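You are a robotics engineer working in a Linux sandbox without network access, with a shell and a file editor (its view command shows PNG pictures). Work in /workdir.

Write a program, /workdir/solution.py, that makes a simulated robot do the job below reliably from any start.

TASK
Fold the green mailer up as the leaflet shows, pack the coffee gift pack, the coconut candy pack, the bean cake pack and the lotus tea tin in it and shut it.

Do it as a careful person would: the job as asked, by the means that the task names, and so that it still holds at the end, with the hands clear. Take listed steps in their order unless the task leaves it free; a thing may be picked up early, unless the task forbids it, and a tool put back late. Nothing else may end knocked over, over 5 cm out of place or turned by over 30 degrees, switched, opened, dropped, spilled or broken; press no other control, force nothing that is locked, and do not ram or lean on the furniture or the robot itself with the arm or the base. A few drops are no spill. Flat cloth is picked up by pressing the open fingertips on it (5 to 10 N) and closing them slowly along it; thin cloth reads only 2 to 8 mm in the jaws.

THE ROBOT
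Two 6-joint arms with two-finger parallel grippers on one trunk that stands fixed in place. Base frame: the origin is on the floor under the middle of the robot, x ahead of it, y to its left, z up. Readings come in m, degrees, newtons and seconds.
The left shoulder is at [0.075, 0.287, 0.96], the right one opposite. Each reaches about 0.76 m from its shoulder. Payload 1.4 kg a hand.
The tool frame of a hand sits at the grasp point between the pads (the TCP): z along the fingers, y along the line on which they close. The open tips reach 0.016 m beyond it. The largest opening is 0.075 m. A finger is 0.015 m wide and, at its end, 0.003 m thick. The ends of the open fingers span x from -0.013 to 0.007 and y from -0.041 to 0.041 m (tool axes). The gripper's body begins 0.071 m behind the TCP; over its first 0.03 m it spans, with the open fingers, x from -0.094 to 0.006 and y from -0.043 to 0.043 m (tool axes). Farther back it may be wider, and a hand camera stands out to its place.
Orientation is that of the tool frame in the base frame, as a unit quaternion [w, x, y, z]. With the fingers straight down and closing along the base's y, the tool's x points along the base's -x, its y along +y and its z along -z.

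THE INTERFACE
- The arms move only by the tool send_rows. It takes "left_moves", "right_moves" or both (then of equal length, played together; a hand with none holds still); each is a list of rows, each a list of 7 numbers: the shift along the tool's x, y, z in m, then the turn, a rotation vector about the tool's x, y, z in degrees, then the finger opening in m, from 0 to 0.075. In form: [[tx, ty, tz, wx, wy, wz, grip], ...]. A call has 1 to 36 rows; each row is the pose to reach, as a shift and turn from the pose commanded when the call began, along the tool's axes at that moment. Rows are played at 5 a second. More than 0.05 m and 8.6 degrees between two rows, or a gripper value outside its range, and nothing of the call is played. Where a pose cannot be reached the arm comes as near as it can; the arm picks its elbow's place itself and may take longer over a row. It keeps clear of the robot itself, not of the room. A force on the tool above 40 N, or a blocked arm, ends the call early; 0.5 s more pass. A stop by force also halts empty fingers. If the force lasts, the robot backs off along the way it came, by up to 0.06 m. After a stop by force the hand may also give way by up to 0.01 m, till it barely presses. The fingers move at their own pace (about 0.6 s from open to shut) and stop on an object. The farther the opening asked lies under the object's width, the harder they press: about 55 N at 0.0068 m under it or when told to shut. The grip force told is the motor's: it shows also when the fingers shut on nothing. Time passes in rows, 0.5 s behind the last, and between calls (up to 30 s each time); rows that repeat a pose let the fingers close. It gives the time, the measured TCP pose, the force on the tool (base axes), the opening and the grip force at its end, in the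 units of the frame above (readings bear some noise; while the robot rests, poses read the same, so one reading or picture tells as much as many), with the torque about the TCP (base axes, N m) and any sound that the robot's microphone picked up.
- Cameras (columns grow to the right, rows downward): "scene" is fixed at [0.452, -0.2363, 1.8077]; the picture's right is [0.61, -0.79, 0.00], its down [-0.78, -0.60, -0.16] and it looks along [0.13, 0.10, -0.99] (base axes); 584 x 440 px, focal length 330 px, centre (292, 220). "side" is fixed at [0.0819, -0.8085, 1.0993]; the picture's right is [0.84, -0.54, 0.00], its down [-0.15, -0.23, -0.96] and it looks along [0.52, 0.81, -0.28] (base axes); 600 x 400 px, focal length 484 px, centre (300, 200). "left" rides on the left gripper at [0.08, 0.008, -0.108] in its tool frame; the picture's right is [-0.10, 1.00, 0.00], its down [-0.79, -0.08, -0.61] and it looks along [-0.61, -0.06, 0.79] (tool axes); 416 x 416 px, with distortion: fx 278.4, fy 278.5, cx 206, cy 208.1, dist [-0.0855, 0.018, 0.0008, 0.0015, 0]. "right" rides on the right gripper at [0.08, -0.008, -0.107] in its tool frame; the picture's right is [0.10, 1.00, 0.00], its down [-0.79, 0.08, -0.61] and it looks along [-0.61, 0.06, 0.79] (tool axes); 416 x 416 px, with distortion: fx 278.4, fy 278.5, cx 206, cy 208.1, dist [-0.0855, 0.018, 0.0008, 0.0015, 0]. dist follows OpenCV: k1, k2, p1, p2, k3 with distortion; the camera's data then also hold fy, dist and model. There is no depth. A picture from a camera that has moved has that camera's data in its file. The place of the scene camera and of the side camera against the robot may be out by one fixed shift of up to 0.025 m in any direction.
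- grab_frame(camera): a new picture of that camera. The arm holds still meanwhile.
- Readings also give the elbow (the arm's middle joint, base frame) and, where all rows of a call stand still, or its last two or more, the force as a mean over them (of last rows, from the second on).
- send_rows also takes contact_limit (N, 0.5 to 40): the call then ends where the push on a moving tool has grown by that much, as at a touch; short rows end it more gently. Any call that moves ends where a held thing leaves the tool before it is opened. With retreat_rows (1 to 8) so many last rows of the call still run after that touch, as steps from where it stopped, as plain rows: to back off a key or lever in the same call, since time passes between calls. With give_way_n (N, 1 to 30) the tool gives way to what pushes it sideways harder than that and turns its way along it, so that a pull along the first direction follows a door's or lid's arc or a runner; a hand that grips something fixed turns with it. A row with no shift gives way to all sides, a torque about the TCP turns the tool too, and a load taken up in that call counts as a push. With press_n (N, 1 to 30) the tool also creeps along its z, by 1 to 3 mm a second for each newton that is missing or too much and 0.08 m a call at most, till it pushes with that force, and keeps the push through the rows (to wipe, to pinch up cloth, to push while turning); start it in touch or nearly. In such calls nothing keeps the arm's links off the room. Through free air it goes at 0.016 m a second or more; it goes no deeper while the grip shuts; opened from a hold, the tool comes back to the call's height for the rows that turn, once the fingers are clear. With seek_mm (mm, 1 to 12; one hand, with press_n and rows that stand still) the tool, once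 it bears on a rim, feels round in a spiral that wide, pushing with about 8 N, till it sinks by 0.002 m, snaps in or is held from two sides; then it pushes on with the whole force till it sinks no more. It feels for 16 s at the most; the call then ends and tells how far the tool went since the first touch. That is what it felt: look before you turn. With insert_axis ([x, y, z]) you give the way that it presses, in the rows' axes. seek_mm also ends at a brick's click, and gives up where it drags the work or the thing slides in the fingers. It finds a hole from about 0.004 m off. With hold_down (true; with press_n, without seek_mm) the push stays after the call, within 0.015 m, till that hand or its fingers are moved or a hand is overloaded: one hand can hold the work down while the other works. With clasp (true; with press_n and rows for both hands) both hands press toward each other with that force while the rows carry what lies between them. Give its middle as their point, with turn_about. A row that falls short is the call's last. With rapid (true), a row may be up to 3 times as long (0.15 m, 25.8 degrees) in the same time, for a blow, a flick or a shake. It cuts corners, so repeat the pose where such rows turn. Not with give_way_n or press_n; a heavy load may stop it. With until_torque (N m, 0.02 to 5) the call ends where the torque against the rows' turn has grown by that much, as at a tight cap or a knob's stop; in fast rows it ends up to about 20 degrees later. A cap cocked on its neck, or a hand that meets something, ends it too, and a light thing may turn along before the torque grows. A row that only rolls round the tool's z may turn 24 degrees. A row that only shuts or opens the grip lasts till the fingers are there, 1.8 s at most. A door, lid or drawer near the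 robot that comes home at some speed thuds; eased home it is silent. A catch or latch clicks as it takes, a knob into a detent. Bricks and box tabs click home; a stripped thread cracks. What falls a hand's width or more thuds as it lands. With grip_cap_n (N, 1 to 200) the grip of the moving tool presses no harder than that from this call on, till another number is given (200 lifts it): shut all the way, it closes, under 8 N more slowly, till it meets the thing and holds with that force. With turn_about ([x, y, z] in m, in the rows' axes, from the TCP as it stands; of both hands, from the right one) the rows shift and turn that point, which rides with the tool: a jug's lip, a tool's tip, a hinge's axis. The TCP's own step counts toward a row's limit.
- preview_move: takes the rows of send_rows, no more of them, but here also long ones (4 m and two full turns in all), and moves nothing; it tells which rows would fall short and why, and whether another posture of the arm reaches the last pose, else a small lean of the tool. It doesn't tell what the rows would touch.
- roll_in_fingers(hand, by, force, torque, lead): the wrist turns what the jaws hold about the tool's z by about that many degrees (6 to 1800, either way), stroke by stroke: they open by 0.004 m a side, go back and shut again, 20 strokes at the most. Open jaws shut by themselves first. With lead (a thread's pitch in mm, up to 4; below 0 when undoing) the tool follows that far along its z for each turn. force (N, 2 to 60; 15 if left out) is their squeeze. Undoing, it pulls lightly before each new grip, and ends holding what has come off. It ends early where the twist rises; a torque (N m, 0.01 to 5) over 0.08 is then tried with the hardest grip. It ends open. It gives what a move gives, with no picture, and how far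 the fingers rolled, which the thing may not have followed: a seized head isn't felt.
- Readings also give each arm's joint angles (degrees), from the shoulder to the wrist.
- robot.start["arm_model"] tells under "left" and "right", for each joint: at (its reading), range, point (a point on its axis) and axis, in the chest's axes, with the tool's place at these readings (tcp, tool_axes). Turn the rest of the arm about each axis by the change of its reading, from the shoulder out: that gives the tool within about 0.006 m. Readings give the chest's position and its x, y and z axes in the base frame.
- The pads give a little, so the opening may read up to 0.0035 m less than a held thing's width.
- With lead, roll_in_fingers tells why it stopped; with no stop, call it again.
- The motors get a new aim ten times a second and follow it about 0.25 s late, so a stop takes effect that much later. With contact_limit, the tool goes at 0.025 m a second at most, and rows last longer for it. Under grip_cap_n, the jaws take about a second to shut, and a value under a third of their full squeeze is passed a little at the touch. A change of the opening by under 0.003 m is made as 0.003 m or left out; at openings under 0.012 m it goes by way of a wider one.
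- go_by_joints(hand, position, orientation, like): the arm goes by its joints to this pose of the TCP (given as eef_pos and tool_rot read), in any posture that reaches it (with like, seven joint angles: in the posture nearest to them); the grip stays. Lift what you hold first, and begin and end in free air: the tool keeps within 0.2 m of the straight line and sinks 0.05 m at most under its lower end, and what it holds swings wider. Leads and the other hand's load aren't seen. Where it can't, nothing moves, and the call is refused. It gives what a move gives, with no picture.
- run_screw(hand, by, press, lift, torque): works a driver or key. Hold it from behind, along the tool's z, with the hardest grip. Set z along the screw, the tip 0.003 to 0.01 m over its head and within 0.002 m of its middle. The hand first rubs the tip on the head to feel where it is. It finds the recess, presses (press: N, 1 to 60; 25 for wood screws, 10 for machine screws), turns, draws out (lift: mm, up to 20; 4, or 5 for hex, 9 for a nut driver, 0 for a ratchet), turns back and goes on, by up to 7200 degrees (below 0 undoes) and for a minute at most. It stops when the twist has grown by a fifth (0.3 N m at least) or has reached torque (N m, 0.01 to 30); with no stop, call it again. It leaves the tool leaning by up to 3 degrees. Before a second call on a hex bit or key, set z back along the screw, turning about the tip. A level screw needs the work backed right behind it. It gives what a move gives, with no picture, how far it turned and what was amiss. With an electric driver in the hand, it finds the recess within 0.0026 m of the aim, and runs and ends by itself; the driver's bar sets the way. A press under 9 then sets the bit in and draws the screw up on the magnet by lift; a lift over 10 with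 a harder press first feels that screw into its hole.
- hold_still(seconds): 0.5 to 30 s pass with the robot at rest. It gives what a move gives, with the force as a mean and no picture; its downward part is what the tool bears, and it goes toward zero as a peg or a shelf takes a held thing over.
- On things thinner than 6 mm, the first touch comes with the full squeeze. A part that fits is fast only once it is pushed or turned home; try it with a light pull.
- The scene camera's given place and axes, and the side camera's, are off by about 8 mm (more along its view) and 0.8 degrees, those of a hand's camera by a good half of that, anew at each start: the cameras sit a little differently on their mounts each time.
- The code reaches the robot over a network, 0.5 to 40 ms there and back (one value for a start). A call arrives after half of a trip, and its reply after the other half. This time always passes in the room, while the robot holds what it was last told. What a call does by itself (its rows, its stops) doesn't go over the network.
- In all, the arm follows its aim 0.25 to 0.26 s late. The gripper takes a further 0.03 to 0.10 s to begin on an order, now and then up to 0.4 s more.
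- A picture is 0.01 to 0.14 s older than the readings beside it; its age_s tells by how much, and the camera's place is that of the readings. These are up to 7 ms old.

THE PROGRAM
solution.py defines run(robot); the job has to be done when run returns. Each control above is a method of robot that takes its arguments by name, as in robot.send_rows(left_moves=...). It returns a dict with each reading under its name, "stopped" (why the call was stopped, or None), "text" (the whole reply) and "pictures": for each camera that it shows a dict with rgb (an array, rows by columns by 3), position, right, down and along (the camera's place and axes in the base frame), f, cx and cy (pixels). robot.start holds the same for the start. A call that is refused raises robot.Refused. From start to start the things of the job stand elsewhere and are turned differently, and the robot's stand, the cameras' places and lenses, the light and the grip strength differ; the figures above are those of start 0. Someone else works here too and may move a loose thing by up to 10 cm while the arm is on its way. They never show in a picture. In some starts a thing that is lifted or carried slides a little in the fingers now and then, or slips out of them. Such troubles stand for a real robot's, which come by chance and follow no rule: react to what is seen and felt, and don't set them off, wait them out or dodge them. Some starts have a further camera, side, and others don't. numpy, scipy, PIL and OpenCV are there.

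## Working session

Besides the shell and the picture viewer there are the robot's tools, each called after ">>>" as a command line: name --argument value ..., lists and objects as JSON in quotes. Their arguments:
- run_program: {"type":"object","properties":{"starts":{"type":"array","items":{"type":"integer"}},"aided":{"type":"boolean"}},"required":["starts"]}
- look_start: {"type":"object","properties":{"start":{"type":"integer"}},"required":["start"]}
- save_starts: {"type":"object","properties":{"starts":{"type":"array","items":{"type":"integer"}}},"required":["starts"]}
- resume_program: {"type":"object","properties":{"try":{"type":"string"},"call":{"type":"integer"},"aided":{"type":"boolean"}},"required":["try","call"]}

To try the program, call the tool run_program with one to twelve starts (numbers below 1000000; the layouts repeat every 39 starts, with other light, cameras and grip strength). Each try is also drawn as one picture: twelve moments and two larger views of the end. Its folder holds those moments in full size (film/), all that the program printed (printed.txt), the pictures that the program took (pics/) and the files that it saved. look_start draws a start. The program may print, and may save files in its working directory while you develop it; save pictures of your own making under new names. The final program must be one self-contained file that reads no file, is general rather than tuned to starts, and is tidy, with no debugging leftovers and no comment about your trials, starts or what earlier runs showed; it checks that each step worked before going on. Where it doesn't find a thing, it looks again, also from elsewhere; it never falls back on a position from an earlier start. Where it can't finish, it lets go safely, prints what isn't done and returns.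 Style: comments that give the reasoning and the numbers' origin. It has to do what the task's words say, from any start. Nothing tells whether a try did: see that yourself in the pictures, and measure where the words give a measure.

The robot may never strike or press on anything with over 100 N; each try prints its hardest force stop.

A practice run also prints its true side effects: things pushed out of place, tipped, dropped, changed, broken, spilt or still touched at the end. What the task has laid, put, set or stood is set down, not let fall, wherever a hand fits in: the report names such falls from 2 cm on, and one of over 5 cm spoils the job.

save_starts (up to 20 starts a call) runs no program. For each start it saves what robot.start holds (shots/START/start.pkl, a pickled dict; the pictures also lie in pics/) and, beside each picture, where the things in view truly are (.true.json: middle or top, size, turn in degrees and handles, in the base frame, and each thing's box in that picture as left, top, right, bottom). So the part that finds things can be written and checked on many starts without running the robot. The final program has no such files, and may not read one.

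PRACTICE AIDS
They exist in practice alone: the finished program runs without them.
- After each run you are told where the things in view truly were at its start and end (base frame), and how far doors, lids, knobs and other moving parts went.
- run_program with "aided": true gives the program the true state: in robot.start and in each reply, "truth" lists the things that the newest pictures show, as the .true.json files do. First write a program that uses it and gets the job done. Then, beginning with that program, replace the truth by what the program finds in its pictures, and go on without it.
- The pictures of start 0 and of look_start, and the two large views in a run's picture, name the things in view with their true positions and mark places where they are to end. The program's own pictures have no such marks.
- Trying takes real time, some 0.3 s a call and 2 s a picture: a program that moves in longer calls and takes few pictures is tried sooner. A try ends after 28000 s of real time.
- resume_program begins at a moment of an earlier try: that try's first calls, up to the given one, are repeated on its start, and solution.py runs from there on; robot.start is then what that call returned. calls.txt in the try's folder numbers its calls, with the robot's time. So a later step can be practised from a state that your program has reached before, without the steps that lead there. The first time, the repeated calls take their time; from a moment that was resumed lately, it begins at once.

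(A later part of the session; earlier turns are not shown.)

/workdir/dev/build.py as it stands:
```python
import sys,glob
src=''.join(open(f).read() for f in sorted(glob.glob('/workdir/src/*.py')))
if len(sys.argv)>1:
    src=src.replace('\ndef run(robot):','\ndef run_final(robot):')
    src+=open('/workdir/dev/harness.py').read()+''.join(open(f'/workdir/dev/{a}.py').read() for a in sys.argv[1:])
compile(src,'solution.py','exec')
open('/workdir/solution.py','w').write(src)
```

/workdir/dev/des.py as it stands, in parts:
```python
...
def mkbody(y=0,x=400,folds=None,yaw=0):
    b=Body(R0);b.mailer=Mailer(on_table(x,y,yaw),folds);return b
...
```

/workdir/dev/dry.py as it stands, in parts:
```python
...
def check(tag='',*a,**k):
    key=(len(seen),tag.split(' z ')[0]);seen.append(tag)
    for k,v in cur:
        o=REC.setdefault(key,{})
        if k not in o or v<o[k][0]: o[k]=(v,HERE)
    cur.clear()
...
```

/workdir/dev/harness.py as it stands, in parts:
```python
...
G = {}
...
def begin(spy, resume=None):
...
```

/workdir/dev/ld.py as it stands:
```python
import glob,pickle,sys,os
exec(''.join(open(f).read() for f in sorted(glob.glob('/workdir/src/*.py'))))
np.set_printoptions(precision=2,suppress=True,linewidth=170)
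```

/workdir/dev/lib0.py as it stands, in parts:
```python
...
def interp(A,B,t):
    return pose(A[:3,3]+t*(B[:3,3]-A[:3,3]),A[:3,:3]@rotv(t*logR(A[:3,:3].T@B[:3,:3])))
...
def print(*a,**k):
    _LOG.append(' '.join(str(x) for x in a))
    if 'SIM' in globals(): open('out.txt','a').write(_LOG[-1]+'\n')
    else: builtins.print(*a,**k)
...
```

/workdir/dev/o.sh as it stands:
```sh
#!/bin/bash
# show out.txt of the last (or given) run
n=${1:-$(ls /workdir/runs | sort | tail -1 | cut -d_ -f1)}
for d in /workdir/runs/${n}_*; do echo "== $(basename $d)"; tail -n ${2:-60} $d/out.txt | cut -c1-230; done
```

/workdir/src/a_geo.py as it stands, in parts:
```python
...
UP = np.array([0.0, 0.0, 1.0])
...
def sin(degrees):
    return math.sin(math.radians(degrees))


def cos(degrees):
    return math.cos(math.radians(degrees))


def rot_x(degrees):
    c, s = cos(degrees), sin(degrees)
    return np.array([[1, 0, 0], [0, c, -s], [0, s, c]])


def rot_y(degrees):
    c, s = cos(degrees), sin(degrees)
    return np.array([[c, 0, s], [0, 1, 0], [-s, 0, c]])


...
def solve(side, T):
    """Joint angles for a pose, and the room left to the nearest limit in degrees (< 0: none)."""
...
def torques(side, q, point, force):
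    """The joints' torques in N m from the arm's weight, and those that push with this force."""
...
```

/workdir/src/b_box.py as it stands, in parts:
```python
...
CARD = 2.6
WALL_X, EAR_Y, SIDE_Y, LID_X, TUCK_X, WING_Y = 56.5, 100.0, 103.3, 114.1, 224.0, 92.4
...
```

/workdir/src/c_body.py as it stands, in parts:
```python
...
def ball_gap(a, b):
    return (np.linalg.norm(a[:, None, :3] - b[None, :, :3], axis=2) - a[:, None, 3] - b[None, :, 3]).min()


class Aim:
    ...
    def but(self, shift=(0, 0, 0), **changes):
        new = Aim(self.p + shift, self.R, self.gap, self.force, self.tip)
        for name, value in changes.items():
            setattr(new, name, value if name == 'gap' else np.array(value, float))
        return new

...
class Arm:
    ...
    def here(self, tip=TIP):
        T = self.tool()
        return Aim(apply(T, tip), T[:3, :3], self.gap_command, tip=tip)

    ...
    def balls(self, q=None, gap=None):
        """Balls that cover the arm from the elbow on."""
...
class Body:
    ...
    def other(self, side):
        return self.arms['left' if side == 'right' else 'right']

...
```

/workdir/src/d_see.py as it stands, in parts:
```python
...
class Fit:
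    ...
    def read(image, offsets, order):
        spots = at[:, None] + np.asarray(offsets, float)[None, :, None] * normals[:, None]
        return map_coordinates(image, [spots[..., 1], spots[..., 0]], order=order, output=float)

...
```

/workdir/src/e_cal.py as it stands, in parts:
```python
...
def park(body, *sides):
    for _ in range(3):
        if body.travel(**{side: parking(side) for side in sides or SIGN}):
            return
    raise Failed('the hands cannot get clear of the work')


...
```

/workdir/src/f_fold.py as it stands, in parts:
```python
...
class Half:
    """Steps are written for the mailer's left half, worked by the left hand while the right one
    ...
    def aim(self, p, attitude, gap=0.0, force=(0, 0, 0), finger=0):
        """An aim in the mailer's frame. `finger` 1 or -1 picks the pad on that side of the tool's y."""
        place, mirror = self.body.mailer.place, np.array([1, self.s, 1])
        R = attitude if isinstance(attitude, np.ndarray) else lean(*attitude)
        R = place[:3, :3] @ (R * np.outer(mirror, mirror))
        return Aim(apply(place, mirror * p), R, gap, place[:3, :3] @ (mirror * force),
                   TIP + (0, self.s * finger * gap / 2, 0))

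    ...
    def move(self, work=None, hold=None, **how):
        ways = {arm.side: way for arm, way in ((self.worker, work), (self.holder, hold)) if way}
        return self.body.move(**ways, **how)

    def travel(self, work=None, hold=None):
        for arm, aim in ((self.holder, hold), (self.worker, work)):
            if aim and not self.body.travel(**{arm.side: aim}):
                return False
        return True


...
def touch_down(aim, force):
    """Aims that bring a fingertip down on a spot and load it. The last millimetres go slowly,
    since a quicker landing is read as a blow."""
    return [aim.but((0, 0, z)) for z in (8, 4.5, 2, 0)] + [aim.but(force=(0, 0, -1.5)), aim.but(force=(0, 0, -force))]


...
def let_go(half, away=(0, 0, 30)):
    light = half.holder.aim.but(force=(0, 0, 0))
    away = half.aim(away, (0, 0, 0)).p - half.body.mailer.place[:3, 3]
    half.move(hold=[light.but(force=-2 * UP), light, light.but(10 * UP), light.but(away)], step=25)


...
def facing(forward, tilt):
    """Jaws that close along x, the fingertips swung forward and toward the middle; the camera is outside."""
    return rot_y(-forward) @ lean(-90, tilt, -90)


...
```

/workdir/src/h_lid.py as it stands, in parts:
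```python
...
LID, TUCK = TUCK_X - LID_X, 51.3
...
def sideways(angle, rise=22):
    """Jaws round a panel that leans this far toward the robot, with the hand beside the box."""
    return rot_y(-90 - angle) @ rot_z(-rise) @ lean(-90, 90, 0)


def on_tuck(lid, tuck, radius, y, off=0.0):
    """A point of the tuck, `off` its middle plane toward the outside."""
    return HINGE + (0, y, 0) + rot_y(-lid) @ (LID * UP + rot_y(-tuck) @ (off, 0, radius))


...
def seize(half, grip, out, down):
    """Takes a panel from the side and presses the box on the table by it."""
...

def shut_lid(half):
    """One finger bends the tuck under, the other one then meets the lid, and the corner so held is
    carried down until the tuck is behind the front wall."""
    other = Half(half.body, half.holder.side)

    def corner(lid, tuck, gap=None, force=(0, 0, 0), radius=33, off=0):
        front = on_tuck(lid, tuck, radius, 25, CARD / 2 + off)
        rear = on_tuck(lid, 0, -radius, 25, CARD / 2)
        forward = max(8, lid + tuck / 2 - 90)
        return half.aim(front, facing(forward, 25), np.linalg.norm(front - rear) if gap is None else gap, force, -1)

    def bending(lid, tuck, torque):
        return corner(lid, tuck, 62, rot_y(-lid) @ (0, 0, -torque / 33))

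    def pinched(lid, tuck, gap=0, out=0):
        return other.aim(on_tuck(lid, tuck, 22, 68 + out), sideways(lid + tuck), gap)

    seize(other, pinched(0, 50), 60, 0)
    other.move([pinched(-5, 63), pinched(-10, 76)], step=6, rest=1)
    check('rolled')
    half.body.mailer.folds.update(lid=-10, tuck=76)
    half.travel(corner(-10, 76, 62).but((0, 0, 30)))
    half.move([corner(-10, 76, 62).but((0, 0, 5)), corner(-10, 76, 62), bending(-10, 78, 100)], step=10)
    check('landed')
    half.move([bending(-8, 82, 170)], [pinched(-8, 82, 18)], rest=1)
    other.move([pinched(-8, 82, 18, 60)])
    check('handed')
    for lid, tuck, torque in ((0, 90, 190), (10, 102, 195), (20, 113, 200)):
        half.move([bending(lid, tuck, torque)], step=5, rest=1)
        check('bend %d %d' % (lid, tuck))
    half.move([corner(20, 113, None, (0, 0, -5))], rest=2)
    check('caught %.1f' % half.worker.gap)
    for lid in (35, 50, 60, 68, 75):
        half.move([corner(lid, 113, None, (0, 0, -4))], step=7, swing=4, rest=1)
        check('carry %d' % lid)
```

>>> resume_program --try "068_start17" --call 290 --aided true

```text
start 17: the program ran to its end; ended at 465 s after 6 calls; force stops 0; side effects: gift box flap is still touched; picture: runs/071_start17/film.png
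truly, at the start (base frame, m): green mailer middle [0.363, -0.196, 0.721], turned -57.0 degrees; coffee gift pack middle [0.345, 0.175, 0.731], turned -81.0 degrees; green mailer inside top [0.366, -0.194, 0.723], turned -57.0 degrees; coconut candy pack middle [0.327, -0.423, 0.729], turned -106.0 degrees; bean cake pack middle [0.475, 0.179, 0.729], turned -120.0 degrees; lotus tea tin middle [0.443, -0.467, 0.73], turned 9.0 degrees; green mailer left inner wall middle [0.255, -0.032, 0.721], turned to 0.0 degrees (shut 90.0, open 0.0); green mailer left wall top middle [0.272, -0.058, 0.721], turned to 0.0 degrees (shut 90.0, open 0.0); green mailer left outer wall middle [0.29, -0.086, 0.721], turned to -0.0 degrees (shut 90.0, open 0.0); green mailer left back ear middle [0.365, -0.046, 0.721], turned to 0.0 degrees (shut 90.0, open 0.0); green mailer right front ear middle [0.361, -0.347, 0.721], turned to -0.0 degrees (shut 90.0, open 0.0); green mailer front wall middle [0.292, -0.243, 0.721], turned to 0.0 degrees (shut 90.0, open 0.0); green mailer left front ear middle [0.224, -0.138, 0.721], turned to -0.0 degrees (shut 90.0, open 0.0); green mailer right outer wall middle [0.436, -0.307, 0.721], turned to -0.0 degrees (shut 90.0, open 0.0); green mailer left lid wing middle [0.443, -0.008, 0.721], turned to 0.0 degrees (shut 90.0, open 0.0); green mailer right wall top middle [0.453, -0.334, 0.721], turned to 0.0 degrees (shut 90.0, open 0.0)
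truly, at the end (base frame, m): green mailer middle [0.42, -0.007, 0.722], turned -89.0 degrees; coffee gift pack middle [0.345, 0.175, 0.731], turned -81.0 degrees; coconut candy pack middle [0.327, -0.423, 0.729], turned -106.0 degrees; bean cake pack middle [0.475, 0.179, 0.729], turned -120.0 degrees; lotus tea tin middle [0.443, -0.467, 0.73], turned 9.0 degrees; green mailer right lid wing middle [0.451, -0.099, 0.834], turned to 91.2 degrees (shut 90.0, open 0.0); green mailer tuck flap middle [0.444, -0.008, 0.9], turned to 61.1 degrees (shut 90.0, open 0.0); green mailer lid middle [0.472, -0.007, 0.835], turned to 3.8 degrees (shut 90.0, open 0.0); green mailer right wall top middle [0.421, -0.108, 0.78], turned to 80.5 degrees (shut 90.0, open 0.0); green mailer right inner wall middle [0.421, -0.104, 0.752], turned to 98.7 degrees (shut 90.0, open 0.0); green mailer right outer wall middle [0.421, -0.111, 0.751], turned to 89.6 degrees (shut 90.0, open 0.0); green mailer back wall middle [0.476, -0.007, 0.751], turned to 90.8 degrees (shut 90.0, open 0.0); green mailer left lid wing middle [0.449, 0.084, 0.835], turned to 89.9 degrees (shut 90.0, open 0.0); green mailer front wall middle [0.363, -0.008, 0.751], turned to 89.5 degrees (shut 90.0, open 0.0); green mailer left wall top middle [0.419, 0.093, 0.782], turned to 81.0 degrees (shut 90.0, open 0.0); green mailer left inner wall middle [0.419, 0.089, 0.754], turned to 98.2 degrees (shut 90.0, open 0.0)
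truly, parts that move: green mailer left inner wall turns from 90 (shut) to 0 (open) degrees: 0 at the start, 0 to 98.2 on the way, 98.2 at the end; green mailer left wall top turns from 90 (shut) to 0 (open) degrees: 0 at the start, 0 to 81 on the way, 81 at the end; green mailer left outer wall turns from 90 (shut) to 0 (open) degrees: -0 at the start, -0 to -0 on the way, -0 at the end; green mailer left back ear turns from 90 (shut) to 0 (open) degrees: 0 at the start, 0 to 0 on the way, 0 at the end; green mailer right front ear turns from 90 (shut) to 0 (open) degrees: -0 at the start, -0 to -0 on the way, -0 at the end; green mailer front wall turns from 90 (shut) to 0 (open) degrees: 0 at the start, 0 to 89.5 on the way, 89.5 at the end; green mailer left front ear turns from 90 (shut) to 0 (open) degrees: -0 at the start, -0 to -0 on the way, -0 at the end; green mailer right outer wall turns from 90 (shut) to 0 (open) degrees: -0 at the start, -0 to 89.6 on the way, 89.6 at the end
```

```bash
cd /workdir && dev/o.sh "" 60 | cut -c1-220
```

```text
== 071_start17
296  465s rolled | r[ 55 -66 177] | rw=91 tf=61 lid=4 rt=80 ri=99 ro=90 back=91 lw=90 front=90 lt=81 li=98 box(420 -7 1 y1 t0) | est(395 -7 y0.5)
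GUARD
end: calls 296 pics 1 clock 465.3 real 12
```

```bash
cd /workdir && python3 - <<'E'
s=open('src/h_lid.py').read()
s=s.replace("def pinched(lid, tuck, gap=0, out=0):\n        return other.aim(on_tuck(lid, tuck, 22, 68 + out), sideways(lid + tuck), gap)","def pinched(lid, tuck, gap=0, out=0, down=0):\n        return other.aim(on_tuck(lid, tuck, 22, 68 + out), sideways(min(64, lid + tuck)), gap, -down * UP)")
s=s.replace("seize(other, pinched(0, 50), 60, 0)","seize(other, pinched(0, 50), 60, 5)")
s=s.replace("other.move([pinched(-5, 63), pinched(-10, 76)], step=6, rest=1)","other.move([pinched(0, 63, down=6), pinched(-3, 78, down=7)], step=6, rest=1)")
s=s.replace("lid=-10, tuck=76","lid=-3, tuck=76").replace("corner(-10, 76","corner(-3, 76").replace("bending(-10, 78","bending(-3, 78")
s=s.replace("half.move([bending(-8, 82, 170)], [pinched(-8, 82, 18)], rest=1)\n    other.move([pinched(-8, 82, 18, 60)])","half.move([bending(-2, 82, 170)], [pinched(-2, 82)], rest=1)\n    other.move([pinched(-2, 82, 18)], rest=1)\n    other.move([pinched(-2, 82, 18, 60)])")
open('src/h_lid.py','w').write(s)
E
X=399 python3 dev/dry.py "b.clicks=0;b.carrying=False
shut_lid(H)" "{'front':90,'back':90,'tuck':47}" "(0,)" ; python3 dev/build.py x12
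```

```text
(no output)
```

>>> resume_program --try "068_start17" --call 290 --aided true

```text
start 17: the program ran to its end; ended at 480 s after 19 calls; force stops 0; side effects: gift box flap is still touched; picture: runs/072_start17/film.png
truly, at the start (base frame, m): green mailer middle [0.363, -0.196, 0.721], turned -57.0 degrees; coffee gift pack middle [0.345, 0.175, 0.731], turned -81.0 degrees; green mailer inside top [0.366, -0.194, 0.723], turned -57.0 degrees; coconut candy pack middle [0.327, -0.423, 0.729], turned -106.0 degrees; bean cake pack middle [0.475, 0.179, 0.729], turned -120.0 degrees; lotus tea tin middle [0.443, -0.467, 0.73], turned 9.0 degrees; green mailer left inner wall middle [0.255, -0.032, 0.721], turned to 0.0 degrees (shut 90.0, open 0.0); green mailer left wall top middle [0.272, -0.058, 0.721], turned to 0.0 degrees (shut 90.0, open 0.0); green mailer left outer wall middle [0.29, -0.086, 0.721], turned to -0.0 degrees (shut 90.0, open 0.0); green mailer left back ear middle [0.365, -0.046, 0.721], turned to 0.0 degrees (shut 90.0, open 0.0); green mailer right front ear middle [0.361, -0.347, 0.721], turned to -0.0 degrees (shut 90.0, open 0.0); green mailer front wall middle [0.292, -0.243, 0.721], turned to 0.0 degrees (shut 90.0, open 0.0); green mailer left front ear middle [0.224, -0.138, 0.721], turned to -0.0 degrees (shut 90.0, open 0.0); green mailer right outer wall middle [0.436, -0.307, 0.721], turned to -0.0 degrees (shut 90.0, open 0.0); green mailer left lid wing middle [0.443, -0.008, 0.721], turned to 0.0 degrees (shut 90.0, open 0.0); green mailer right wall top middle [0.453, -0.334, 0.721], turned to 0.0 degrees (shut 90.0, open 0.0)
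truly, at the end (base frame, m): green mailer middle [0.432, -0.007, 0.721], turned -90.0 degrees; coffee gift pack middle [0.345, 0.175, 0.731], turned -81.0 degrees; coconut candy pack middle [0.327, -0.423, 0.729], turned -106.0 degrees; bean cake pack middle [0.475, 0.179, 0.729], turned -120.0 degrees; lotus tea tin middle [0.443, -0.467, 0.73], turned 9.0 degrees; green mailer tuck flap middle [0.386, -0.007, 0.854], turned to 55.7 degrees (shut 90.0, open 0.0); green mailer lid middle [0.449, -0.007, 0.819], turned to 42.9 degrees (shut 90.0, open 0.0); green mailer left lid wing middle [0.433, 0.085, 0.805], turned to 89.8 degrees (shut 90.0, open 0.0); green mailer right lid wing middle [0.433, -0.098, 0.805], turned to 91.2 degrees (shut 90.0, open 0.0); green mailer left wall top middle [0.432, 0.093, 0.78], turned to 81.0 degrees (shut 90.0, open 0.0); green mailer right wall top middle [0.432, -0.107, 0.78], turned to 80.5 degrees (shut 90.0, open 0.0); green mailer front wall middle [0.375, -0.007, 0.75], turned to 89.5 degrees (shut 90.0, open 0.0); green mailer left outer wall middle [0.432, 0.097, 0.751], turned to 89.6 degrees (shut 90.0, open 0.0); green mailer back wall middle [0.488, -0.007, 0.751], turned to 91.3 degrees (shut 90.0, open 0.0); green mailer right outer wall middle [0.432, -0.11, 0.751], turned to 89.6 degrees (shut 90.0, open 0.0); green mailer right inner wall middle [0.432, -0.103, 0.752], turned to 98.7 degrees (shut 90.0, open 0.0)
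truly, parts that move: green mailer left inner wall turns from 90 (shut) to 0 (open) degrees: 0 at the start, 0 to 98.2 on the way, 98.2 at the end; green mailer left wall top turns from 90 (shut) to 0 (open) degrees: 0 at the start, 0 to 81 on the way, 81 at the end; green mailer left outer wall turns from 90 (shut) to 0 (open) degrees: -0 at the start, -0 to 89.6 on the way, 89.6 at the end; green mailer left back ear turns from 90 (shut) to 0 (open) degrees: 0 at the start, 0 to 0 on the way, 0 at the end; green mailer right front ear turns from 90 (shut) to 0 (open) degrees: -0 at the start, -0 to -0 on the way, -0 at the end; green mailer front wall turns from 90 (shut) to 0 (open) degrees: 0 at the start, 0 to 89.5 on the way, 89.5 at the end; green mailer left front ear turns from 90 (shut) to 0 (open) degrees: -0 at the start, -0 to -0 on the way, -0 at the end; green mailer right outer wall turns from 90 (shut) to 0 (open) degrees: -0 at the start, -0 to 89.6 on the way, 89.6 at the end
```

```bash
cd /workdir && dev/o.sh "" 60 | cut -c1-220
```

```text
== 072_start17
296  465s rolled | r[ 43 -68 179] | rw=91 tf=61 lid=5 rt=80 ri=99 ro=90 back=91 lw=90 front=90 lt=81 li=98 box(404 -10 2 y1 t2) | est(395 -7 y0.5)
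299  472s landed | l[ 34  22 185] r[ 43 -68 178] | tf=62 rw=91 lid=4 lw=90 rt=80 ri=99 ro=90 lt=81 back=90 front=90 li=98 box(404 -9 2 y1 t1) | est(395 -7 y0.5)
303  476s handed | l[ 30  23 180] r[  38 -128  172] | tf=60 rw=91 lid=8 lw=90 rt=80 ro=90 ri=99 lt=81 back=91 li=98 lo=90 box(404 -10 0 y1 t0) | est(395 -7 y0.5)
checkpoint handed call 303
305  477s bend 0 90 | l[ 20  24 174] r[  38 -127  172] | tf=67 rw=91 lid=12 lw=90 rt=80 ro=90 ri=99 lt=81 back=91 lo=90 front=90 box(404 -10 0 y1 t0) | est(395 -7 y0.5)
307  479s bend 10 102 | l[  3  24 164] r[  38 -128  172] | tf=74 lid=21 rw=91 lw=90 rt=80 lt=81 ro=90 ri=99 back=91 lo=90 front=90 box(404 -10 0 y1 t0) | est(395 -7 y0.5)
309  480s bend 20 113 | l[ -3  28 140] r[  38 -128  172] | tf=56 lid=43 lw=90 rw=91 lt=81 rt=80 front=90 lo=90 back=91 ro=90 ri=99 box(432 -7 0 y0 t0) | est(395 -7 y0.5)
GUARD
end: calls 309 pics 6 clock 480.3 real 37
```

```bash
cd /workdir
python3 - <<'E'
s=open('src/h_lid.py').read()
i=s.index('def shut_lid')
s=s[:i]+'''def shut_lid(half):
    """With the lid half shut, one finger bends the tuck under and leads it in behind the front wall.
    The other hand stands on the table behind the box, which would slide away otherwise."""
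    other = Half(half.body, half.holder.side)
    radius = 34

    def finger(lid, tuck, torque=0.0, lid_torque=0.0):
        """The force is the one that gives both creases these torques."""
        across = torque / radius
        along = (lid_torque - across * (radius + LID * cos(tuck))) / (LID * sin(tuck))
        return half.aim(on_tuck(lid, tuck, radius, 10, CARD / 2), facing(20, 25), 62, rot_y(-lid - tuck) @ (-across, 0, along), -1)

    def pinched(lid, tuck, gap=0, out=0, down=0):
        return other.aim(on_tuck(lid, tuck, 22, 68 + out), sideways(min(64, lid + tuck)), gap, -down * UP)

    seize(other, pinched(0, 50), 60, 5)
    other.move([pinched(12, 48, down=5), pinched(25, 45, down=4)], step=6, rest=1)
    check('rolled')
    half.body.mailer.folds.update(lid=25, tuck=45)
    half.travel(finger(25, 45).but((0, 0, 30)))
    half.move([finger(25, 45).but((0, 0, 5)), finger(25, 45), finger(26, 48, 50, 200)], step=10)
    check('landed')
    other.move([pinched(25, 45), pinched(25, 45, 24)], rest=1)
    other.move([pinched(25, 45, 24, 60)])
    half.move([finger(a, 54, 60, 200) for a in (32, 39, 46)], step=8, rest=1)
    half.body.mailer.folds.update(lid=46, tuck=54)
    check('handed')
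    stop = other.aim((WALL_X + 12, -5, 0), facing(-12, 25))
    other.travel(stop.but((20, 0, 40)))
    other.move([stop.but((10, 0, 10))] + touch_down(stop, 12))
    check('stop')
    for lid, tuck in ((50, 65), (53, 78), (55, 90), (57, 102), (58, 112), (63, 112), (68, 110)):
        aim = finger(lid, tuck, np.interp(tuck, (45, 80), (0, 190)), 200)
        extra = np.zeros(3) if lid == 50 else extra
        for _ in range(2):
            half.move([aim.but(force=aim.force + extra)], step=5, rest=2)
            error = aim.p - half.worker.here(aim.tip).p
            check('bend %d %d e%s f%s' % (lid, tuck, error[::2], (aim.force + extra)[::2]))
            extra = extra + 0.2 * error * (1, 0, 1)
            if np.linalg.norm(error[::2]) < 3:
                break
    check('in')
'''
open('src/h_lid.py','w').write(s)
E
cat > dev/x12.py <<'E'
def experiment(spy):
    b=begin(spy,'/workdir/runs/068_start17/state_creased.pkl')
    G.update(cams='scene',cp=('in','stop'),guard=25)
    h=Half(b,'left');shut_lid(h);check('','side')
    a=h.worker.aim
    h.move([a.but(force=(0,0,0))],rest=1);check('eased')
    h.move([h.worker.aim.but((-20,0,0)),h.worker.aim.but((-20,0,50))],rest=2);check('left')
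    p=h.aim((-40,0,62),facing(10,15),0)
    h.travel(p.but((0,0,90)));h.move([p.but((0,0,30))],step=8);check('near')
    h.move([p.but((0,0,8),force=(0,0,-3))],step=4,rest=1);check('p3')
    h.move([p.but(force=(0,0,-6))],step=4,rest=1);check('p6')
    h.move([p.but(force=(0,0,-12))],step=4,rest=1);check('p12')
    h.move([p,p.but((0,0,60))],step=8,rest=5);check('up');let_go(h,(20,0,40));park(b);check('parked','scene side')
E
X=399 python3 dev/dry.py "b.clicks=0;b.carrying=False
shut_lid(H)" "{'front':90,'back':90,'tuck':47}" "(0,)" | cut -c1-150; python3 dev/build.py x12
```

```text
(2, 'handed') Hroom 6@407,0
(3, 'stop') Hroom -3@407,0 arm 29@391,0
(7, 'bend 57 102 e[0. 0.] f[ 5. -3.]') arm 28@407,0
(8, 'bend 58 112 e[-0.  0.] f[ 5. -3.]') cmdarm 28@391,0 arm 23@391,0
(9, 'bend 63 112 e[0. 0.] f[ 5. -3.]') cmdarm 26@391,0 arm 25@391,0
(10, 'bend 68 110 e[0. 0.] f[ 6. -2.]') cmdarm 21@391,0 arm 28@391,0
(8, 'bend 58 112 e[0. 0.] f[ 5. -3.]') cmdarm 29@407,0 arm 23@407,0
(9, 'bend 63 112 e[ 0. -0.] f[ 5. -3.]') arm 25@407,0
(10, 'bend 68 110 e[-0.  0.] f[ 6. -2.]') cmdarm 25@407,0 arm 28@407,0
```

```bash
cd /workdir && sed -i 's/stop = other.aim((WALL_X + 12, -5, 0), facing(-12, 25))/stop = other.aim((WALL_X + 14, -5, 0), facing(-8, 32))/; s/stop.but((20, 0, 40))/stop.but((12, 0, 35))/; s/stop.but((10, 0, 10))/stop.but((8, 0, 10))/; s/facing(20, 25), 62/facing(24, 30), 62/' src/h_lid.py; X=399 python3 dev/dry.py "b.clicks=0;b.carrying=False
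shut_lid(H)" "{'front':90,'back':90,'tuck':47}" "(0,)" | cut -c1-150; python3 dev/build.py x12
```

```text
(2, 'handed') Hroom 6@407,0
(7, 'bend 57 102 e[-0.  0.] f[ 5. -3.]') arm 26@391,0
(8, 'bend 58 112 e[ 0. -0.] f[ 5. -3.]') arm 21@391,0
(9, 'bend 63 112 e[0. 0.] f[ 5. -3.]') cmdarm 29@391,0 arm 24@391,0
(10, 'bend 68 110 e[0. 0.] f[ 6. -2.]') cmdarm 23@391,0 arm 27@391,0
(7, 'bend 57 102 e[0. 0.] f[ 5. -3.]') arm 26@407,0
```

>>> resume_program --try "068_start17" --call 290 --aided true

```text
start 17: the program ran to its end; ended at 508 s after 47 calls; force stops 0; side effects: gift box lid is still touched; gift box flap is still touched; gift box front is still touched; picture: runs/073_start17/film.png
truly, at the start (base frame, m): green mailer middle [0.363, -0.196, 0.721], turned -57.0 degrees; coffee gift pack middle [0.345, 0.175, 0.731], turned -81.0 degrees; green mailer inside top [0.366, -0.194, 0.723], turned -57.0 degrees; coconut candy pack middle [0.327, -0.423, 0.729], turned -106.0 degrees; bean cake pack middle [0.475, 0.179, 0.729], turned -120.0 degrees; lotus tea tin middle [0.443, -0.467, 0.73], turned 9.0 degrees; green mailer left inner wall middle [0.255, -0.032, 0.721], turned to 0.0 degrees (shut 90.0, open 0.0); green mailer left wall top middle [0.272, -0.058, 0.721], turned to 0.0 degrees (shut 90.0, open 0.0); green mailer left outer wall middle [0.29, -0.086, 0.721], turned to -0.0 degrees (shut 90.0, open 0.0); green mailer left back ear middle [0.365, -0.046, 0.721], turned to 0.0 degrees (shut 90.0, open 0.0); green mailer right front ear middle [0.361, -0.347, 0.721], turned to -0.0 degrees (shut 90.0, open 0.0); green mailer front wall middle [0.292, -0.243, 0.721], turned to 0.0 degrees (shut 90.0, open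 0.0); green mailer left front ear middle [0.224, -0.138, 0.721], turned to -0.0 degrees (shut 90.0, open 0.0); green mailer right outer wall middle [0.436, -0.307, 0.721], turned to -0.0 degrees (shut 90.0, open 0.0); green mailer left lid wing middle [0.443, -0.008, 0.721], turned to 0.0 degrees (shut 90.0, open 0.0); green mailer right wall top middle [0.453, -0.334, 0.721], turned to 0.0 degrees (shut 90.0, open 0.0)
truly, at the end (base frame, m): green mailer middle [0.359, -0.041, 0.762], turned -86.0 degrees; coffee gift pack middle [0.345, 0.175, 0.731], turned -81.0 degrees; green mailer inside top [0.362, -0.041, 0.76], turned -86.0 degrees; coconut candy pack middle [0.327, -0.423, 0.729], turned -106.0 degrees; bean cake pack middle [0.475, 0.179, 0.729], turned -120.0 degrees; lotus tea tin middle [0.443, -0.467, 0.73], turned 9.0 degrees; green mailer tuck flap middle [0.387, -0.039, 0.863], turned to 82.2 degrees (shut 90.0, open 0.0); green mailer back wall middle [0.419, -0.037, 0.74], turned to 89.0 degrees (shut 90.0, open 0.0); green mailer front wall middle [0.341, -0.042, 0.823], turned to 89.8 degrees (shut 90.0, open 0.0); green mailer lid middle [0.426, -0.037, 0.813], turned to 62.5 degrees (shut 90.0, open 0.0); green mailer left lid wing middle [0.4, 0.054, 0.808], turned to 89.8 degrees (shut 90.0, open 0.0); green mailer left wall top middle [0.395, 0.062, 0.802], turned to 81.1 degrees (shut 90.0, open 0.0); green mailer left outer wall middle [0.373, 0.064, 0.782], turned to 89.6 degrees (shut 90.0, open 0.0); green mailer right lid wing middle [0.411, -0.129, 0.808], turned to 91.2 degrees (shut 90.0, open 0.0); green mailer right wall top middle [0.408, -0.138, 0.802], turned to 80.5 degrees (shut 90.0, open 0.0); green mailer right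 inner wall middle [0.387, -0.136, 0.783], turned to 98.7 degrees (shut 90.0, open 0.0)
truly, parts that move: green mailer left inner wall turns from 90 (shut) to 0 (open) degrees: 0 at the start, 0 to 98.2 on the way, 98.2 at the end; green mailer left wall top turns from 90 (shut) to 0 (open) degrees: 0 at the start, 0 to 81.1 on the way, 81.1 at the end; green mailer left outer wall turns from 90 (shut) to 0 (open) degrees: -0 at the start, -0 to 89.6 on the way, 89.6 at the end; green mailer left back ear turns from 90 (shut) to 0 (open) degrees: 0 at the start, 0 to 0 on the way, 0 at the end; green mailer right front ear turns from 90 (shut) to 0 (open) degrees: -0 at the start, -0 to -0 on the way, -0 at the end; green mailer front wall turns from 90 (shut) to 0 (open) degrees: 0 at the start, 0 to 89.8 on the way, 89.8 at the end; green mailer left front ear turns from 90 (shut) to 0 (open) degrees: -0 at the start, -0 to -0 on the way, -0 at the end; green mailer right outer wall turns from 90 (shut) to 0 (open) degrees: -0 at the start, -0 to 89.6 on the way, 89.6 at the end
```

```bash
cd /workdir && dev/o.sh "" 60 | sed -E 's/ (rt|lt|ri|li|ro|lo)=[0-9]+//g' | cut -c1-220
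```

```text
== 073_start17
296  467s rolled | r[ -8 -69 165] | rw=91 tf=36 lid=26 front=90 back=91 lw=90 box(400 -12 0 y0 t0) | est(395 -7 y0.5)
299  474s landed | l[-23   7 174] r[-11 -70 163] | tf=34 rw=91 lid=29 lw=90 front=90 back=91 box(400 -12 0 y0 t0) | est(395 -7 y0.5)
303  479s handed | l[-53   8 134] r[ -11 -128  166] | tf=50 lid=47 rw=91 lw=90 front=90 back=91 box(400 -12 0 y0 t0) | est(395 -7 y0.5)
306  486s stop | l[-54   8 133] r[76  7  4] | back=91 tf=50 lid=47 lw=90 front=90 rw=91 box(400 -11 0 y0 t0) | est(395 -7 y0.5)
checkpoint stop call 306
308  487s bend 50 65 e[0.4 0.4] f[ 1.9 -2.7] | l[-59  10 116] r[76  7  4] | back=91 tf=56 lid=54 lw=90 front=90 rw=91 box(400 -11 0 y-1 t0) | est(395 -7 y0.5)
310  489s bend 53 78 e[2.4 1.9] f[ 4.2 -3.3] | l[-60  11 102] r[76  7  4] | back=91 tf=70 lid=58 lw=90 front=90 rw=91 box(400 -11 0 y-1 t0) | est(395 -7 y0.5)
312  490s bend 53 78 e[1.4 1. ] f[ 4.7 -2.9] | l[-59  11 103] r[76  7  4] | back=91 tf=71 lid=58 lw=90 front=90 rw=91 box(400 -10 0 y-1 t0) | est(395 -7 y0.5)
314  491s bend 55 90 e[1.7 1.2] f[ 5.4 -2.6] | l[-56  12  94] r[76  7  4] | back=91 tf=85 lid=60 lw=90 front=90 rw=91 box(400 -10 0 y-1 t0) | est(395 -7 y0.5)
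316  493s bend 57 102 e[-2.3 -0.6] f[ 6.  -2.3] | l[-47  12  88] r[76  7  4] | back=91 tf=107 lid=60 lw=90 front=90 rw=91 box(400 -10 0 y-1 t0) | est(395 -7 y0.5)
318  494s bend 58 112 e[-1.4  0.3] f[ 5.8 -2.5] | l[-42  12  84] r[76  7  4] | back=91 tf=118 lid=62 lw=90 front=90 rw=91 box(400 -10 0 y-2 t0) | est(395 -7 y0.5)
320  495s bend 63 112 e[-10.9  -4.2] f[ 5.8 -2. ] | l[-35  11  79] r[76  7  4] | back=91 tf=124 lid=56 lw=90 front=90 rw=91 box(401 -10 0 y-3 t0) | est(395 -7 y0.5)
322  497s bend 63 112 e[-7.1  1.2] f[ 3.6 -2.9] | l[-39  14  74] r[76  7  4] | back=91 tf=109 lid=48 lw=90 front=90 rw=91 box(401 -9 0 y-4 t0) | est(395 -7 y0.5)
324  498s bend 68 110 e[-11.   -5.8] f[ 2.4 -2.1] | l[-37  11  72] r[76  7  4] | back=91 tf=111 lid=48 lw=90 front=90 rw=91 box(401 -9 0 y-4 t0) | est(395 -7 y0.5)
326  499s bend 68 110 e[-9.6 -5.1] f[ 0.2 -3.3] | l[-38   9  71] r[76  7  4] | back=91 tf=110 lid=49 lw=90 front=90 rw=91 box(401 -9 0 y-4 t0) | est(395 -7 y0.5)
327  499s in | l[-38   9  71] r[76  7  4] | back=91 tf=110 lid=49 lw=90 front=90 rw=91 box(401 -9 0 y-4 t0) | est(395 -7 y0.5)
checkpoint in call 327
328  499s  | l[-38   9  71] r[76  7  4] | back=91 tf=110 lid=49 lw=90 front=90 rw=91 box(401 -9 0 y-4 t0) | est(395 -7 y0.5)
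330  500s eased | l[-37  10  72] r[76  7  4] | back=91 tf=110 lid=48 lw=90 front=90 rw=91 box(401 -9 0 y-4 t0) | est(395 -7 y0.5)
   !! 331 stopped stopped in row 4 (left hand): the held thing left the tool; the commanded pose is now the measured one
333  503s left | l[-67  11 116] r[78 10  9] | tf=66 back=91 lid=35 lw=90 front=90 rw=91 box(384 -9 0 y-2 t0) | est(395 -7 y0.5)
337  508s near | l[ -6 -20 128] r[78 10  8] | tf=82 back=89 front=90 lid=62 lw=90 rw=91 box(359 -41 41 y4 t47) | est(395 -7 y0.5)
GUARD
end: calls 337 pics 19 clock 507.6 real 83
```

```bash
cd /workdir && python3 - <<'E'
s=open('src/h_lid.py').read()
i=s.index("    for lid, tuck in ((50, 65)")
s=s[:i]+"    tuck_in(half)\n"
j=s.index("    radius = 34\n");k=s.index("    def pinched")
s=s[:j]+"    finger = lambda *a: on_flap(half, *a)\n\n"+s[k:]
s=s.replace("def shut_lid(half):",'''def on_flap(half, lid, tuck, torque=0.0, lid_torque=0.0, gap=62, radius=34):
    """The nearer finger on the tuck, with the force that gives both creases these torques."""
    across = torque / radius
    along = (lid_torque - across * (radius + LID * cos(tuck))) / (LID * sin(tuck))
    return half.aim(on_tuck(lid, tuck, radius, 10, CARD / 2), facing(24, 30), gap, rot_y(-lid - tuck) @ (-across, 0, along), -1)


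def tuck_in(half):
    for lid, tuck in ((50, 65), (53, 78), (54, 90), (54, 98)):
        half.move([on_flap(half, lid, tuck, np.interp(tuck, (45, 80), (0, 190)), 200)], step=5, rest=1)
        check('bend %d %d' % (lid, tuck))
    half.move([on_flap(half, 54, 98, 190, 200, 37)], rest=2)
    check('caged')
    for lid, tuck in ((56, 103), (59, 104), (62, 105), (66, 105), (70, 103)):
        half.move([on_flap(half, lid, tuck, 170, 260, 37)], step=3, rest=2)
        check('down %d %d' % (lid, tuck))

    def on_lid(lid, down, forward=24):
        return half.aim(on_tuck(lid, 0, -24, 10, CARD / 2), facing(forward, 30), 55, -down * UP, 1)

    half.move([on_lid(74, 3)], step=5, rest=1)
    check('in')
    for lid, down in ((80, 3), (86, 4), (90, 5), (90, 10)):
        half.move([on_lid(lid, down)], step=4, rest=2)
        check('lid %d %d' % (lid, down))
    half.move([on_lid(90, 0), on_lid(80, 0)], step=5, rest=2)
    check('eased')
    half.move([on_lid(80, 0).but((-20, 0, 70))], rest=4)
    check('off')


def shut_lid(half):''')
open('src/h_lid.py','w').write(s)
E
cat > dev/x13.py <<'E'
def experiment(spy):
    b=begin(spy,'/workdir/runs/073_start17/state_stop.pkl')
    G.update(cams='scene',cp=('in','off'),guard=25)
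    h=Half(b,'left');tuck_in(h)
    let_go(h,(10,0,40));park(b);check('parked','scene side')
    spy.hold_still(seconds=20);check('later')
E
python3 dev/build.py x13
```

```text
(no output)
```

>>> resume_program --try "073_start17" --call 306 --aided true

```text
start 17: the program ran to its end; ended at 492 s after 10 calls; force stops 0; side effects: gift box flap is still touched; gift box back is still touched; picture: runs/074_start17/film.png
truly, at the start (base frame, m): green mailer middle [0.363, -0.196, 0.721], turned -57.0 degrees; coffee gift pack middle [0.345, 0.175, 0.731], turned -81.0 degrees; green mailer inside top [0.366, -0.194, 0.723], turned -57.0 degrees; coconut candy pack middle [0.327, -0.423, 0.729], turned -106.0 degrees; bean cake pack middle [0.475, 0.179, 0.729], turned -120.0 degrees; lotus tea tin middle [0.443, -0.467, 0.73], turned 9.0 degrees; green mailer left inner wall middle [0.255, -0.032, 0.721], turned to 0.0 degrees (shut 90.0, open 0.0); green mailer left wall top middle [0.272, -0.058, 0.721], turned to 0.0 degrees (shut 90.0, open 0.0); green mailer left outer wall middle [0.29, -0.086, 0.721], turned to -0.0 degrees (shut 90.0, open 0.0); green mailer left back ear middle [0.365, -0.046, 0.721], turned to 0.0 degrees (shut 90.0, open 0.0); green mailer right front ear middle [0.361, -0.347, 0.721], turned to -0.0 degrees (shut 90.0, open 0.0); green mailer front wall middle [0.292, -0.243, 0.721], turned to 0.0 degrees (shut 90.0, open 0.0); green mailer left front ear middle [0.224, -0.138, 0.721], turned to -0.0 degrees (shut 90.0, open 0.0); green mailer right outer wall middle [0.436, -0.307, 0.721], turned to -0.0 degrees (shut 90.0, open 0.0); green mailer left lid wing middle [0.443, -0.008, 0.721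], turned to 0.0 degrees (shut 90.0, open 0.0); green mailer right wall top middle [0.453, -0.334, 0.721], turned to 0.0 degrees (shut 90.0, open 0.0)
truly, at the end (base frame, m): green mailer middle [0.403, -0.006, 0.721], turned -97.0 degrees; coffee gift pack middle [0.345, 0.175, 0.731], turned -81.0 degrees; coconut candy pack middle [0.327, -0.423, 0.729], turned -106.0 degrees; bean cake pack middle [0.475, 0.179, 0.729], turned -120.0 degrees; lotus tea tin middle [0.443, -0.467, 0.73], turned 9.0 degrees; green mailer back wall middle [0.459, -0.012, 0.751], turned to 91.3 degrees (shut 90.0, open 0.0); green mailer tuck flap middle [0.344, 0.001, 0.802], turned to 80.3 degrees (shut 90.0, open 0.0); green mailer lid middle [0.408, -0.007, 0.801], turned to 65.1 degrees (shut 90.0, open 0.0); green mailer front wall middle [0.347, 0.0, 0.75], turned to 89.5 degrees (shut 90.0, open 0.0); green mailer left lid wing middle [0.409, 0.086, 0.782], turned to 89.8 degrees (shut 90.0, open 0.0); green mailer left wall top middle [0.415, 0.093, 0.78], turned to 81.0 degrees (shut 90.0, open 0.0); green mailer right inner wall middle [0.392, -0.102, 0.752], turned to 98.7 degrees (shut 90.0, open 0.0); green mailer left outer wall middle [0.415, 0.097, 0.751], turned to 89.6 degrees (shut 90.0, open 0.0); green mailer right lid wing middle [0.388, -0.097, 0.782], turned to 91.2 degrees (shut 90.0, open 0.0); green mailer right outer wall middle [0.391, -0.109, 0.751], turned to 89.6 degrees (shut 90.0, open 0.0); green mailer right wall top middle [0.392, -0.106, 0.78], turned to 80.5 degrees (shut 90.0, open 0.0)
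truly, parts that move: green mailer left inner wall turns from 90 (shut) to 0 (open) degrees: 0 at the start, 0 to 98.2 on the way, 98.2 at the end; green mailer left wall top turns from 90 (shut) to 0 (open) degrees: 0 at the start, 0 to 81 on the way, 81 at the end; green mailer left outer wall turns from 90 (shut) to 0 (open) degrees: -0 at the start, -0 to 89.6 on the way, 89.6 at the end; green mailer left back ear turns from 90 (shut) to 0 (open) degrees: 0 at the start, 0 to 0 on the way, 0 at the end; green mailer right front ear turns from 90 (shut) to 0 (open) degrees: -0 at the start, -0 to -0 on the way, -0 at the end; green mailer front wall turns from 90 (shut) to 0 (open) degrees: 0 at the start, 0 to 89.5 on the way, 89.5 at the end; green mailer left front ear turns from 90 (shut) to 0 (open) degrees: -0 at the start, -0 to -0 on the way, -0 at the end; green mailer right outer wall turns from 90 (shut) to 0 (open) degrees: -0 at the start, -0 to 89.6 on the way, 89.6 at the end
```

```bash
cd /workdir && dev/o.sh "" 60 | sed -E 's/ (rt|lt|ri|li|ro|lo)=[0-9]+//g' | cut -c1-220
```

```text
== 074_start17
308  487s bend 50 65 | l[-59  10 116] r[76  6  4] | back=91 tf=56 lid=54 lw=90 front=90 rw=91 box(400 -11 0 y-1 t0) | est(395 -7 y0.5)
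310  488s bend 53 78 | l[-60  10 102] r[76  6  4] | back=91 tf=71 lid=58 lw=90 front=90 rw=91 box(400 -11 0 y-1 t0) | est(395 -7 y0.5)
312  490s bend 54 90 | l[-60  13  90] r[76  6  4] | back=91 tf=75 lid=63 front=90 lw=90 rw=91 box(401 -10 0 y-2 t0) | est(395 -7 y0.5)
314  491s bend 54 98 | l[-60  13  87] r[76  6  4] | back=91 tf=78 lid=64 front=90 lw=90 rw=91 box(401 -10 0 y-3 t0) | est(395 -7 y0.5)
316  492s caged | l[-52  21  86] r[76  6  4] | back=91 tf=80 lid=65 front=90 lw=90 rw=91 box(403 -6 0 y-7 t0) | est(395 -7 y0.5)
GUARD
end: calls 316 pics 5 clock 492.3 real 14
```

```bash
cd /workdir && cat > /tmp/r1.py <<'E'
exec(open('/workdir/dev/des.py').read())
np.set_printoptions(precision=2)
for tilt in (15,22,32):
 for f in (5,10):
  for y in (-20,-30):
    out=[]
    for X in (391,407):
      b=mkbody(0,X,{},0);H=Half(b,'left');O=Half(b,'right')
      R=rot_y(-f)@facing(0,tilt)@rot_x(-17)
      n=R@np.array([0,-cos(17),sin(17)])
      st=O.aim((WALL_X+12,y,0),R,0,(0,0,-12))
      w=on_flap(H,58,108,190,200)
      A=O.worker.balls(O.worker.solve(st)[0],0);B=H.worker.balls(H.worker.solve(w)[0],62)
      out+=[O.worker.solve(st)[2],O.worker.solve(st.but((12,0,35),force=(0,0,0)))[2],ball_gap(A,B)]
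    print(tilt,f,y,n,np.round(out))
E
python3 /tmp/r1.py
```

```text
15 5 -20 [-0.78 -0.14 -0.61] [ 61.  69. -33.  59.  66. -33.]
15 5 -30 [-0.78 -0.14 -0.61] [ 60.  67. -41.  58.  64. -41.]
15 10 -20 [-0.72 -0.14 -0.68] [ 62.  70. -47.  61.  68. -47.]
15 10 -30 [-0.72 -0.14 -0.68] [ 61.  69. -46.  59.  67. -46.]
22 5 -20 [-0.78 -0.21 -0.59] [ 64.  72. -36.  62.  69. -36.]
22 5 -30 [-0.78 -0.21 -0.59] [ 63.  71. -40.  61.  68. -40.]
22 10 -20 [-0.73 -0.21 -0.65] [ 65.  72. -38.  63.  70. -38.]
22 10 -30 [-0.73 -0.21 -0.65] [ 64.  72. -43.  62.  70. -43.]
32 5 -20 [-0.78 -0.3  -0.54] [ 66.  72. -14.  65.  72. -14.]
32 5 -30 [-0.78 -0.3  -0.54] [ 65.  73. -22.  64.  71. -22.]
32 10 -20 [-0.73 -0.3  -0.61] [ 62.  67. -17.  65.  71. -17.]
32 10 -30 [-0.73 -0.3  -0.61] [ 64.  69. -26.  64.  72. -26.]
```

```bash
cd /workdir && sed -i 's/rot_x(-17)/rot_x(17)/' /tmp/r1.py && python3 /tmp/r1.py
```

```text
15 5 -20 [-1.   -0.   -0.09] [ -5. -15.  16. -16. -28.  14.]
15 5 -30 [-1.   -0.   -0.09] [ -9. -21.  11. -21. -33.   8.]
15 10 -20 [-0.98 -0.   -0.17] [ 11.  -2.  18.  -2. -11.  16.]
15 10 -30 [-0.98 -0.   -0.17] [  5.  -5.  19.  -5. -16.   4.]
22 5 -20 [-1.   -0.   -0.09] [  9.  -4.  25.  -5. -13.  25.]
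22 5 -30 [-1.   -0.   -0.09] [  4.  -5.  27.  -6. -18.  20.]
22 10 -20 [-0.98 -0.   -0.17] [26. 12. 16. 14.  0. 16.]
22 10 -30 [-0.98 -0.   -0.17] [21.  7. 19.  9. -4. 19.]
32 5 -20 [-1.   -0.   -0.09] [27. 14. 25. 15.  1. 25.]
32 5 -30 [-1.   -0.   -0.09] [24. 10. 24. 11. -2. 24.]
32 10 -20 [-0.98 -0.   -0.17] [43. 29. 15. 32. 17. 15.]
32 10 -30 [-0.98 -0.   -0.17] [40. 26. 15. 28. 14. 15.]
```

```bash
cd /workdir && python3 - <<'E'
s=open('src/h_lid.py').read()
s=s.replace("stop = other.aim((WALL_X + 14, -5, 0), facing(-8, 32))","stop = other.aim((WALL_X + 10, -25, 0), facing(6, 38) @ rot_x(17))")
s=s.replace("facing(24, 30), gap","facing(26, 35), gap").replace("gap=62, radius=34","gap=62, radius=38")
i=s.index("    for lid, tuck in ((50, 65)");j=s.index("    def on_lid")
s=s[:i]+'''    extra = np.zeros(3)
    for lid, tuck, gap in ((50, 65, 62), (53, 78, 62), (54, 90, 62), (54, 98, 62), (54, 98, 41), (56, 103, 41), (59, 104, 41), (62, 105, 41), (66, 105, 41), (70, 103, 41)):
        aim = on_flap(half, lid, tuck, np.interp(tuck, (45, 80), (0, 200)), 200, gap)
        for _ in range(3):
            half.move([aim.but(force=aim.force + extra)], step=5, rest=2)
            error = (aim.p - half.worker.here(aim.tip).p) * (1, 0, 1)
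            check('bend %d %d e%s f%s' % (lid, tuck, error[::2], (aim.force + extra)[::2]))
            extra = extra + 0.17 * error
            if np.linalg.norm(error) < 3:
                break

'''+s[j:]
s=s.replace("facing(forward, 30), 55","facing(26, 35), 55").replace("def on_lid(lid, down, forward=24)","def on_lid(lid, down)")
open('src/h_lid.py','w').write(s)
E
cat > dev/x12.py <<'E'
def experiment(spy):
    b=begin(spy,'/workdir/runs/068_start17/state_creased.pkl')
    G.update(cams='scene',cp=('in','stop','off'),guard=25)
    h=Half(b,'left');shut_lid(h)
    let_go(h,(10,0,40));park(b);check('parked','scene side')
    spy.hold_still(seconds=20);check('later')
E
X=399 python3 dev/dry.py "b.clicks=0;b.carrying=False
shut_lid(H)" "{'front':90,'back':90,'tuck':47}" "(0,)" | sed -E 's/ e\[.*\]//' | cut -c1-120 | head -20; python3 dev/build.py x12
```

```text
(2, 'handed') Hroom 6@407,0
(6, 'bend 54 90') arm 29@391,0
(7, 'bend 54 98') arm 25@407,0
(12, 'bend 66 105') cmdarm 26@391,0
(13, 'bend 70 103') cmdarm 23@391,0
(6, 'bend 54 90') arm 29@407,0
(12, 'bend 66 105') cmdarm 28@407,0
```

>>> resume_program --try "068_start17" --call 290 --aided true

```text
start 17: the program ran to its end; ended at 549 s after 70 calls; force stops 0; side effects: none; picture: runs/075_start17/film.png
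truly, at the start (base frame, m): green mailer middle [0.363, -0.196, 0.721], turned -57.0 degrees; coffee gift pack middle [0.345, 0.175, 0.731], turned -81.0 degrees; green mailer inside top [0.366, -0.194, 0.723], turned -57.0 degrees; coconut candy pack middle [0.327, -0.423, 0.729], turned -106.0 degrees; bean cake pack middle [0.475, 0.179, 0.729], turned -120.0 degrees; lotus tea tin middle [0.443, -0.467, 0.73], turned 9.0 degrees; green mailer left inner wall middle [0.255, -0.032, 0.721], turned to 0.0 degrees (shut 90.0, open 0.0); green mailer left wall top middle [0.272, -0.058, 0.721], turned to 0.0 degrees (shut 90.0, open 0.0); green mailer left outer wall middle [0.29, -0.086, 0.721], turned to -0.0 degrees (shut 90.0, open 0.0); green mailer left back ear middle [0.365, -0.046, 0.721], turned to 0.0 degrees (shut 90.0, open 0.0); green mailer right front ear middle [0.361, -0.347, 0.721], turned to -0.0 degrees (shut 90.0, open 0.0); green mailer front wall middle [0.292, -0.243, 0.721], turned to 0.0 degrees (shut 90.0, open 0.0); green mailer left front ear middle [0.224, -0.138, 0.721], turned to -0.0 degrees (shut 90.0, open 0.0); green mailer right outer wall middle [0.436, -0.307, 0.721], turned to -0.0 degrees (shut 90.0, open 0.0); green mailer left lid wing middle [0.443, -0.008, 0.721], turned to 0.0 degrees (shut 90.0, open 0.0); green mailer right wall top middle [0.453, -0.334, 0.721], turned to 0.0 degrees (shut 90.0, open 0.0)
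truly, at the end (base frame, m): coffee gift pack middle [0.345, 0.175, 0.731], turned -81.0 degrees; coconut candy pack middle [0.327, -0.423, 0.729], turned -106.0 degrees; bean cake pack middle [0.475, 0.179, 0.729], turned -120.0 degrees; lotus tea tin middle [0.443, -0.467, 0.73], turned 9.0 degrees; table chilli sauce bottle middle [0.27, -0.85, 0.821], turned -160.0 degrees; green mailer right wall top middle [0.393, -0.108, 0.78], turned to 80.6 degrees (shut 90.0, open 0.0); green mailer right outer wall middle [0.393, -0.112, 0.751], turned to 89.6 degrees (shut 90.0, open 0.0); green mailer right inner wall middle [0.394, -0.105, 0.752], turned to 98.6 degrees (shut 90.0, open 0.0); green mailer left wall top middle [0.396, 0.092, 0.78], turned to 81.1 degrees (shut 90.0, open 0.0); green mailer right lid wing middle [0.394, -0.1, 0.756], turned to 91.2 degrees (shut 90.0, open 0.0)
truly, parts that move: green mailer left inner wall turns from 90 (shut) to 0 (open) degrees: 0 at the start, 0 to 98.2 on the way, 98.1 at the end; green mailer left wall top turns from 90 (shut) to 0 (open) degrees: 0 at the start, 0 to 81.1 on the way, 81.1 at the end; green mailer left outer wall turns from 90 (shut) to 0 (open) degrees: -0 at the start, -0 to 89.6 on the way, 89.6 at the end; green mailer left back ear turns from 90 (shut) to 0 (open) degrees: 0 at the start, 0 to 0 on the way, 0 at the end; green mailer right front ear turns from 90 (shut) to 0 (open) degrees: -0 at the start, -0 to -0 on the way, -0 at the end; green mailer front wall turns from 90 (shut) to 0 (open) degrees: 0 at the start, 0 to 90.3 on the way, 89.3 at the end; green mailer left front ear turns from 90 (shut) to 0 (open) degrees: -0 at the start, -0 to -0 on the way, -0 at the end; green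 mailer right outer wall turns from 90 (shut) to 0 (open) degrees: -0 at the start, -0 to 89.6 on the way, 89.6 at the end
```

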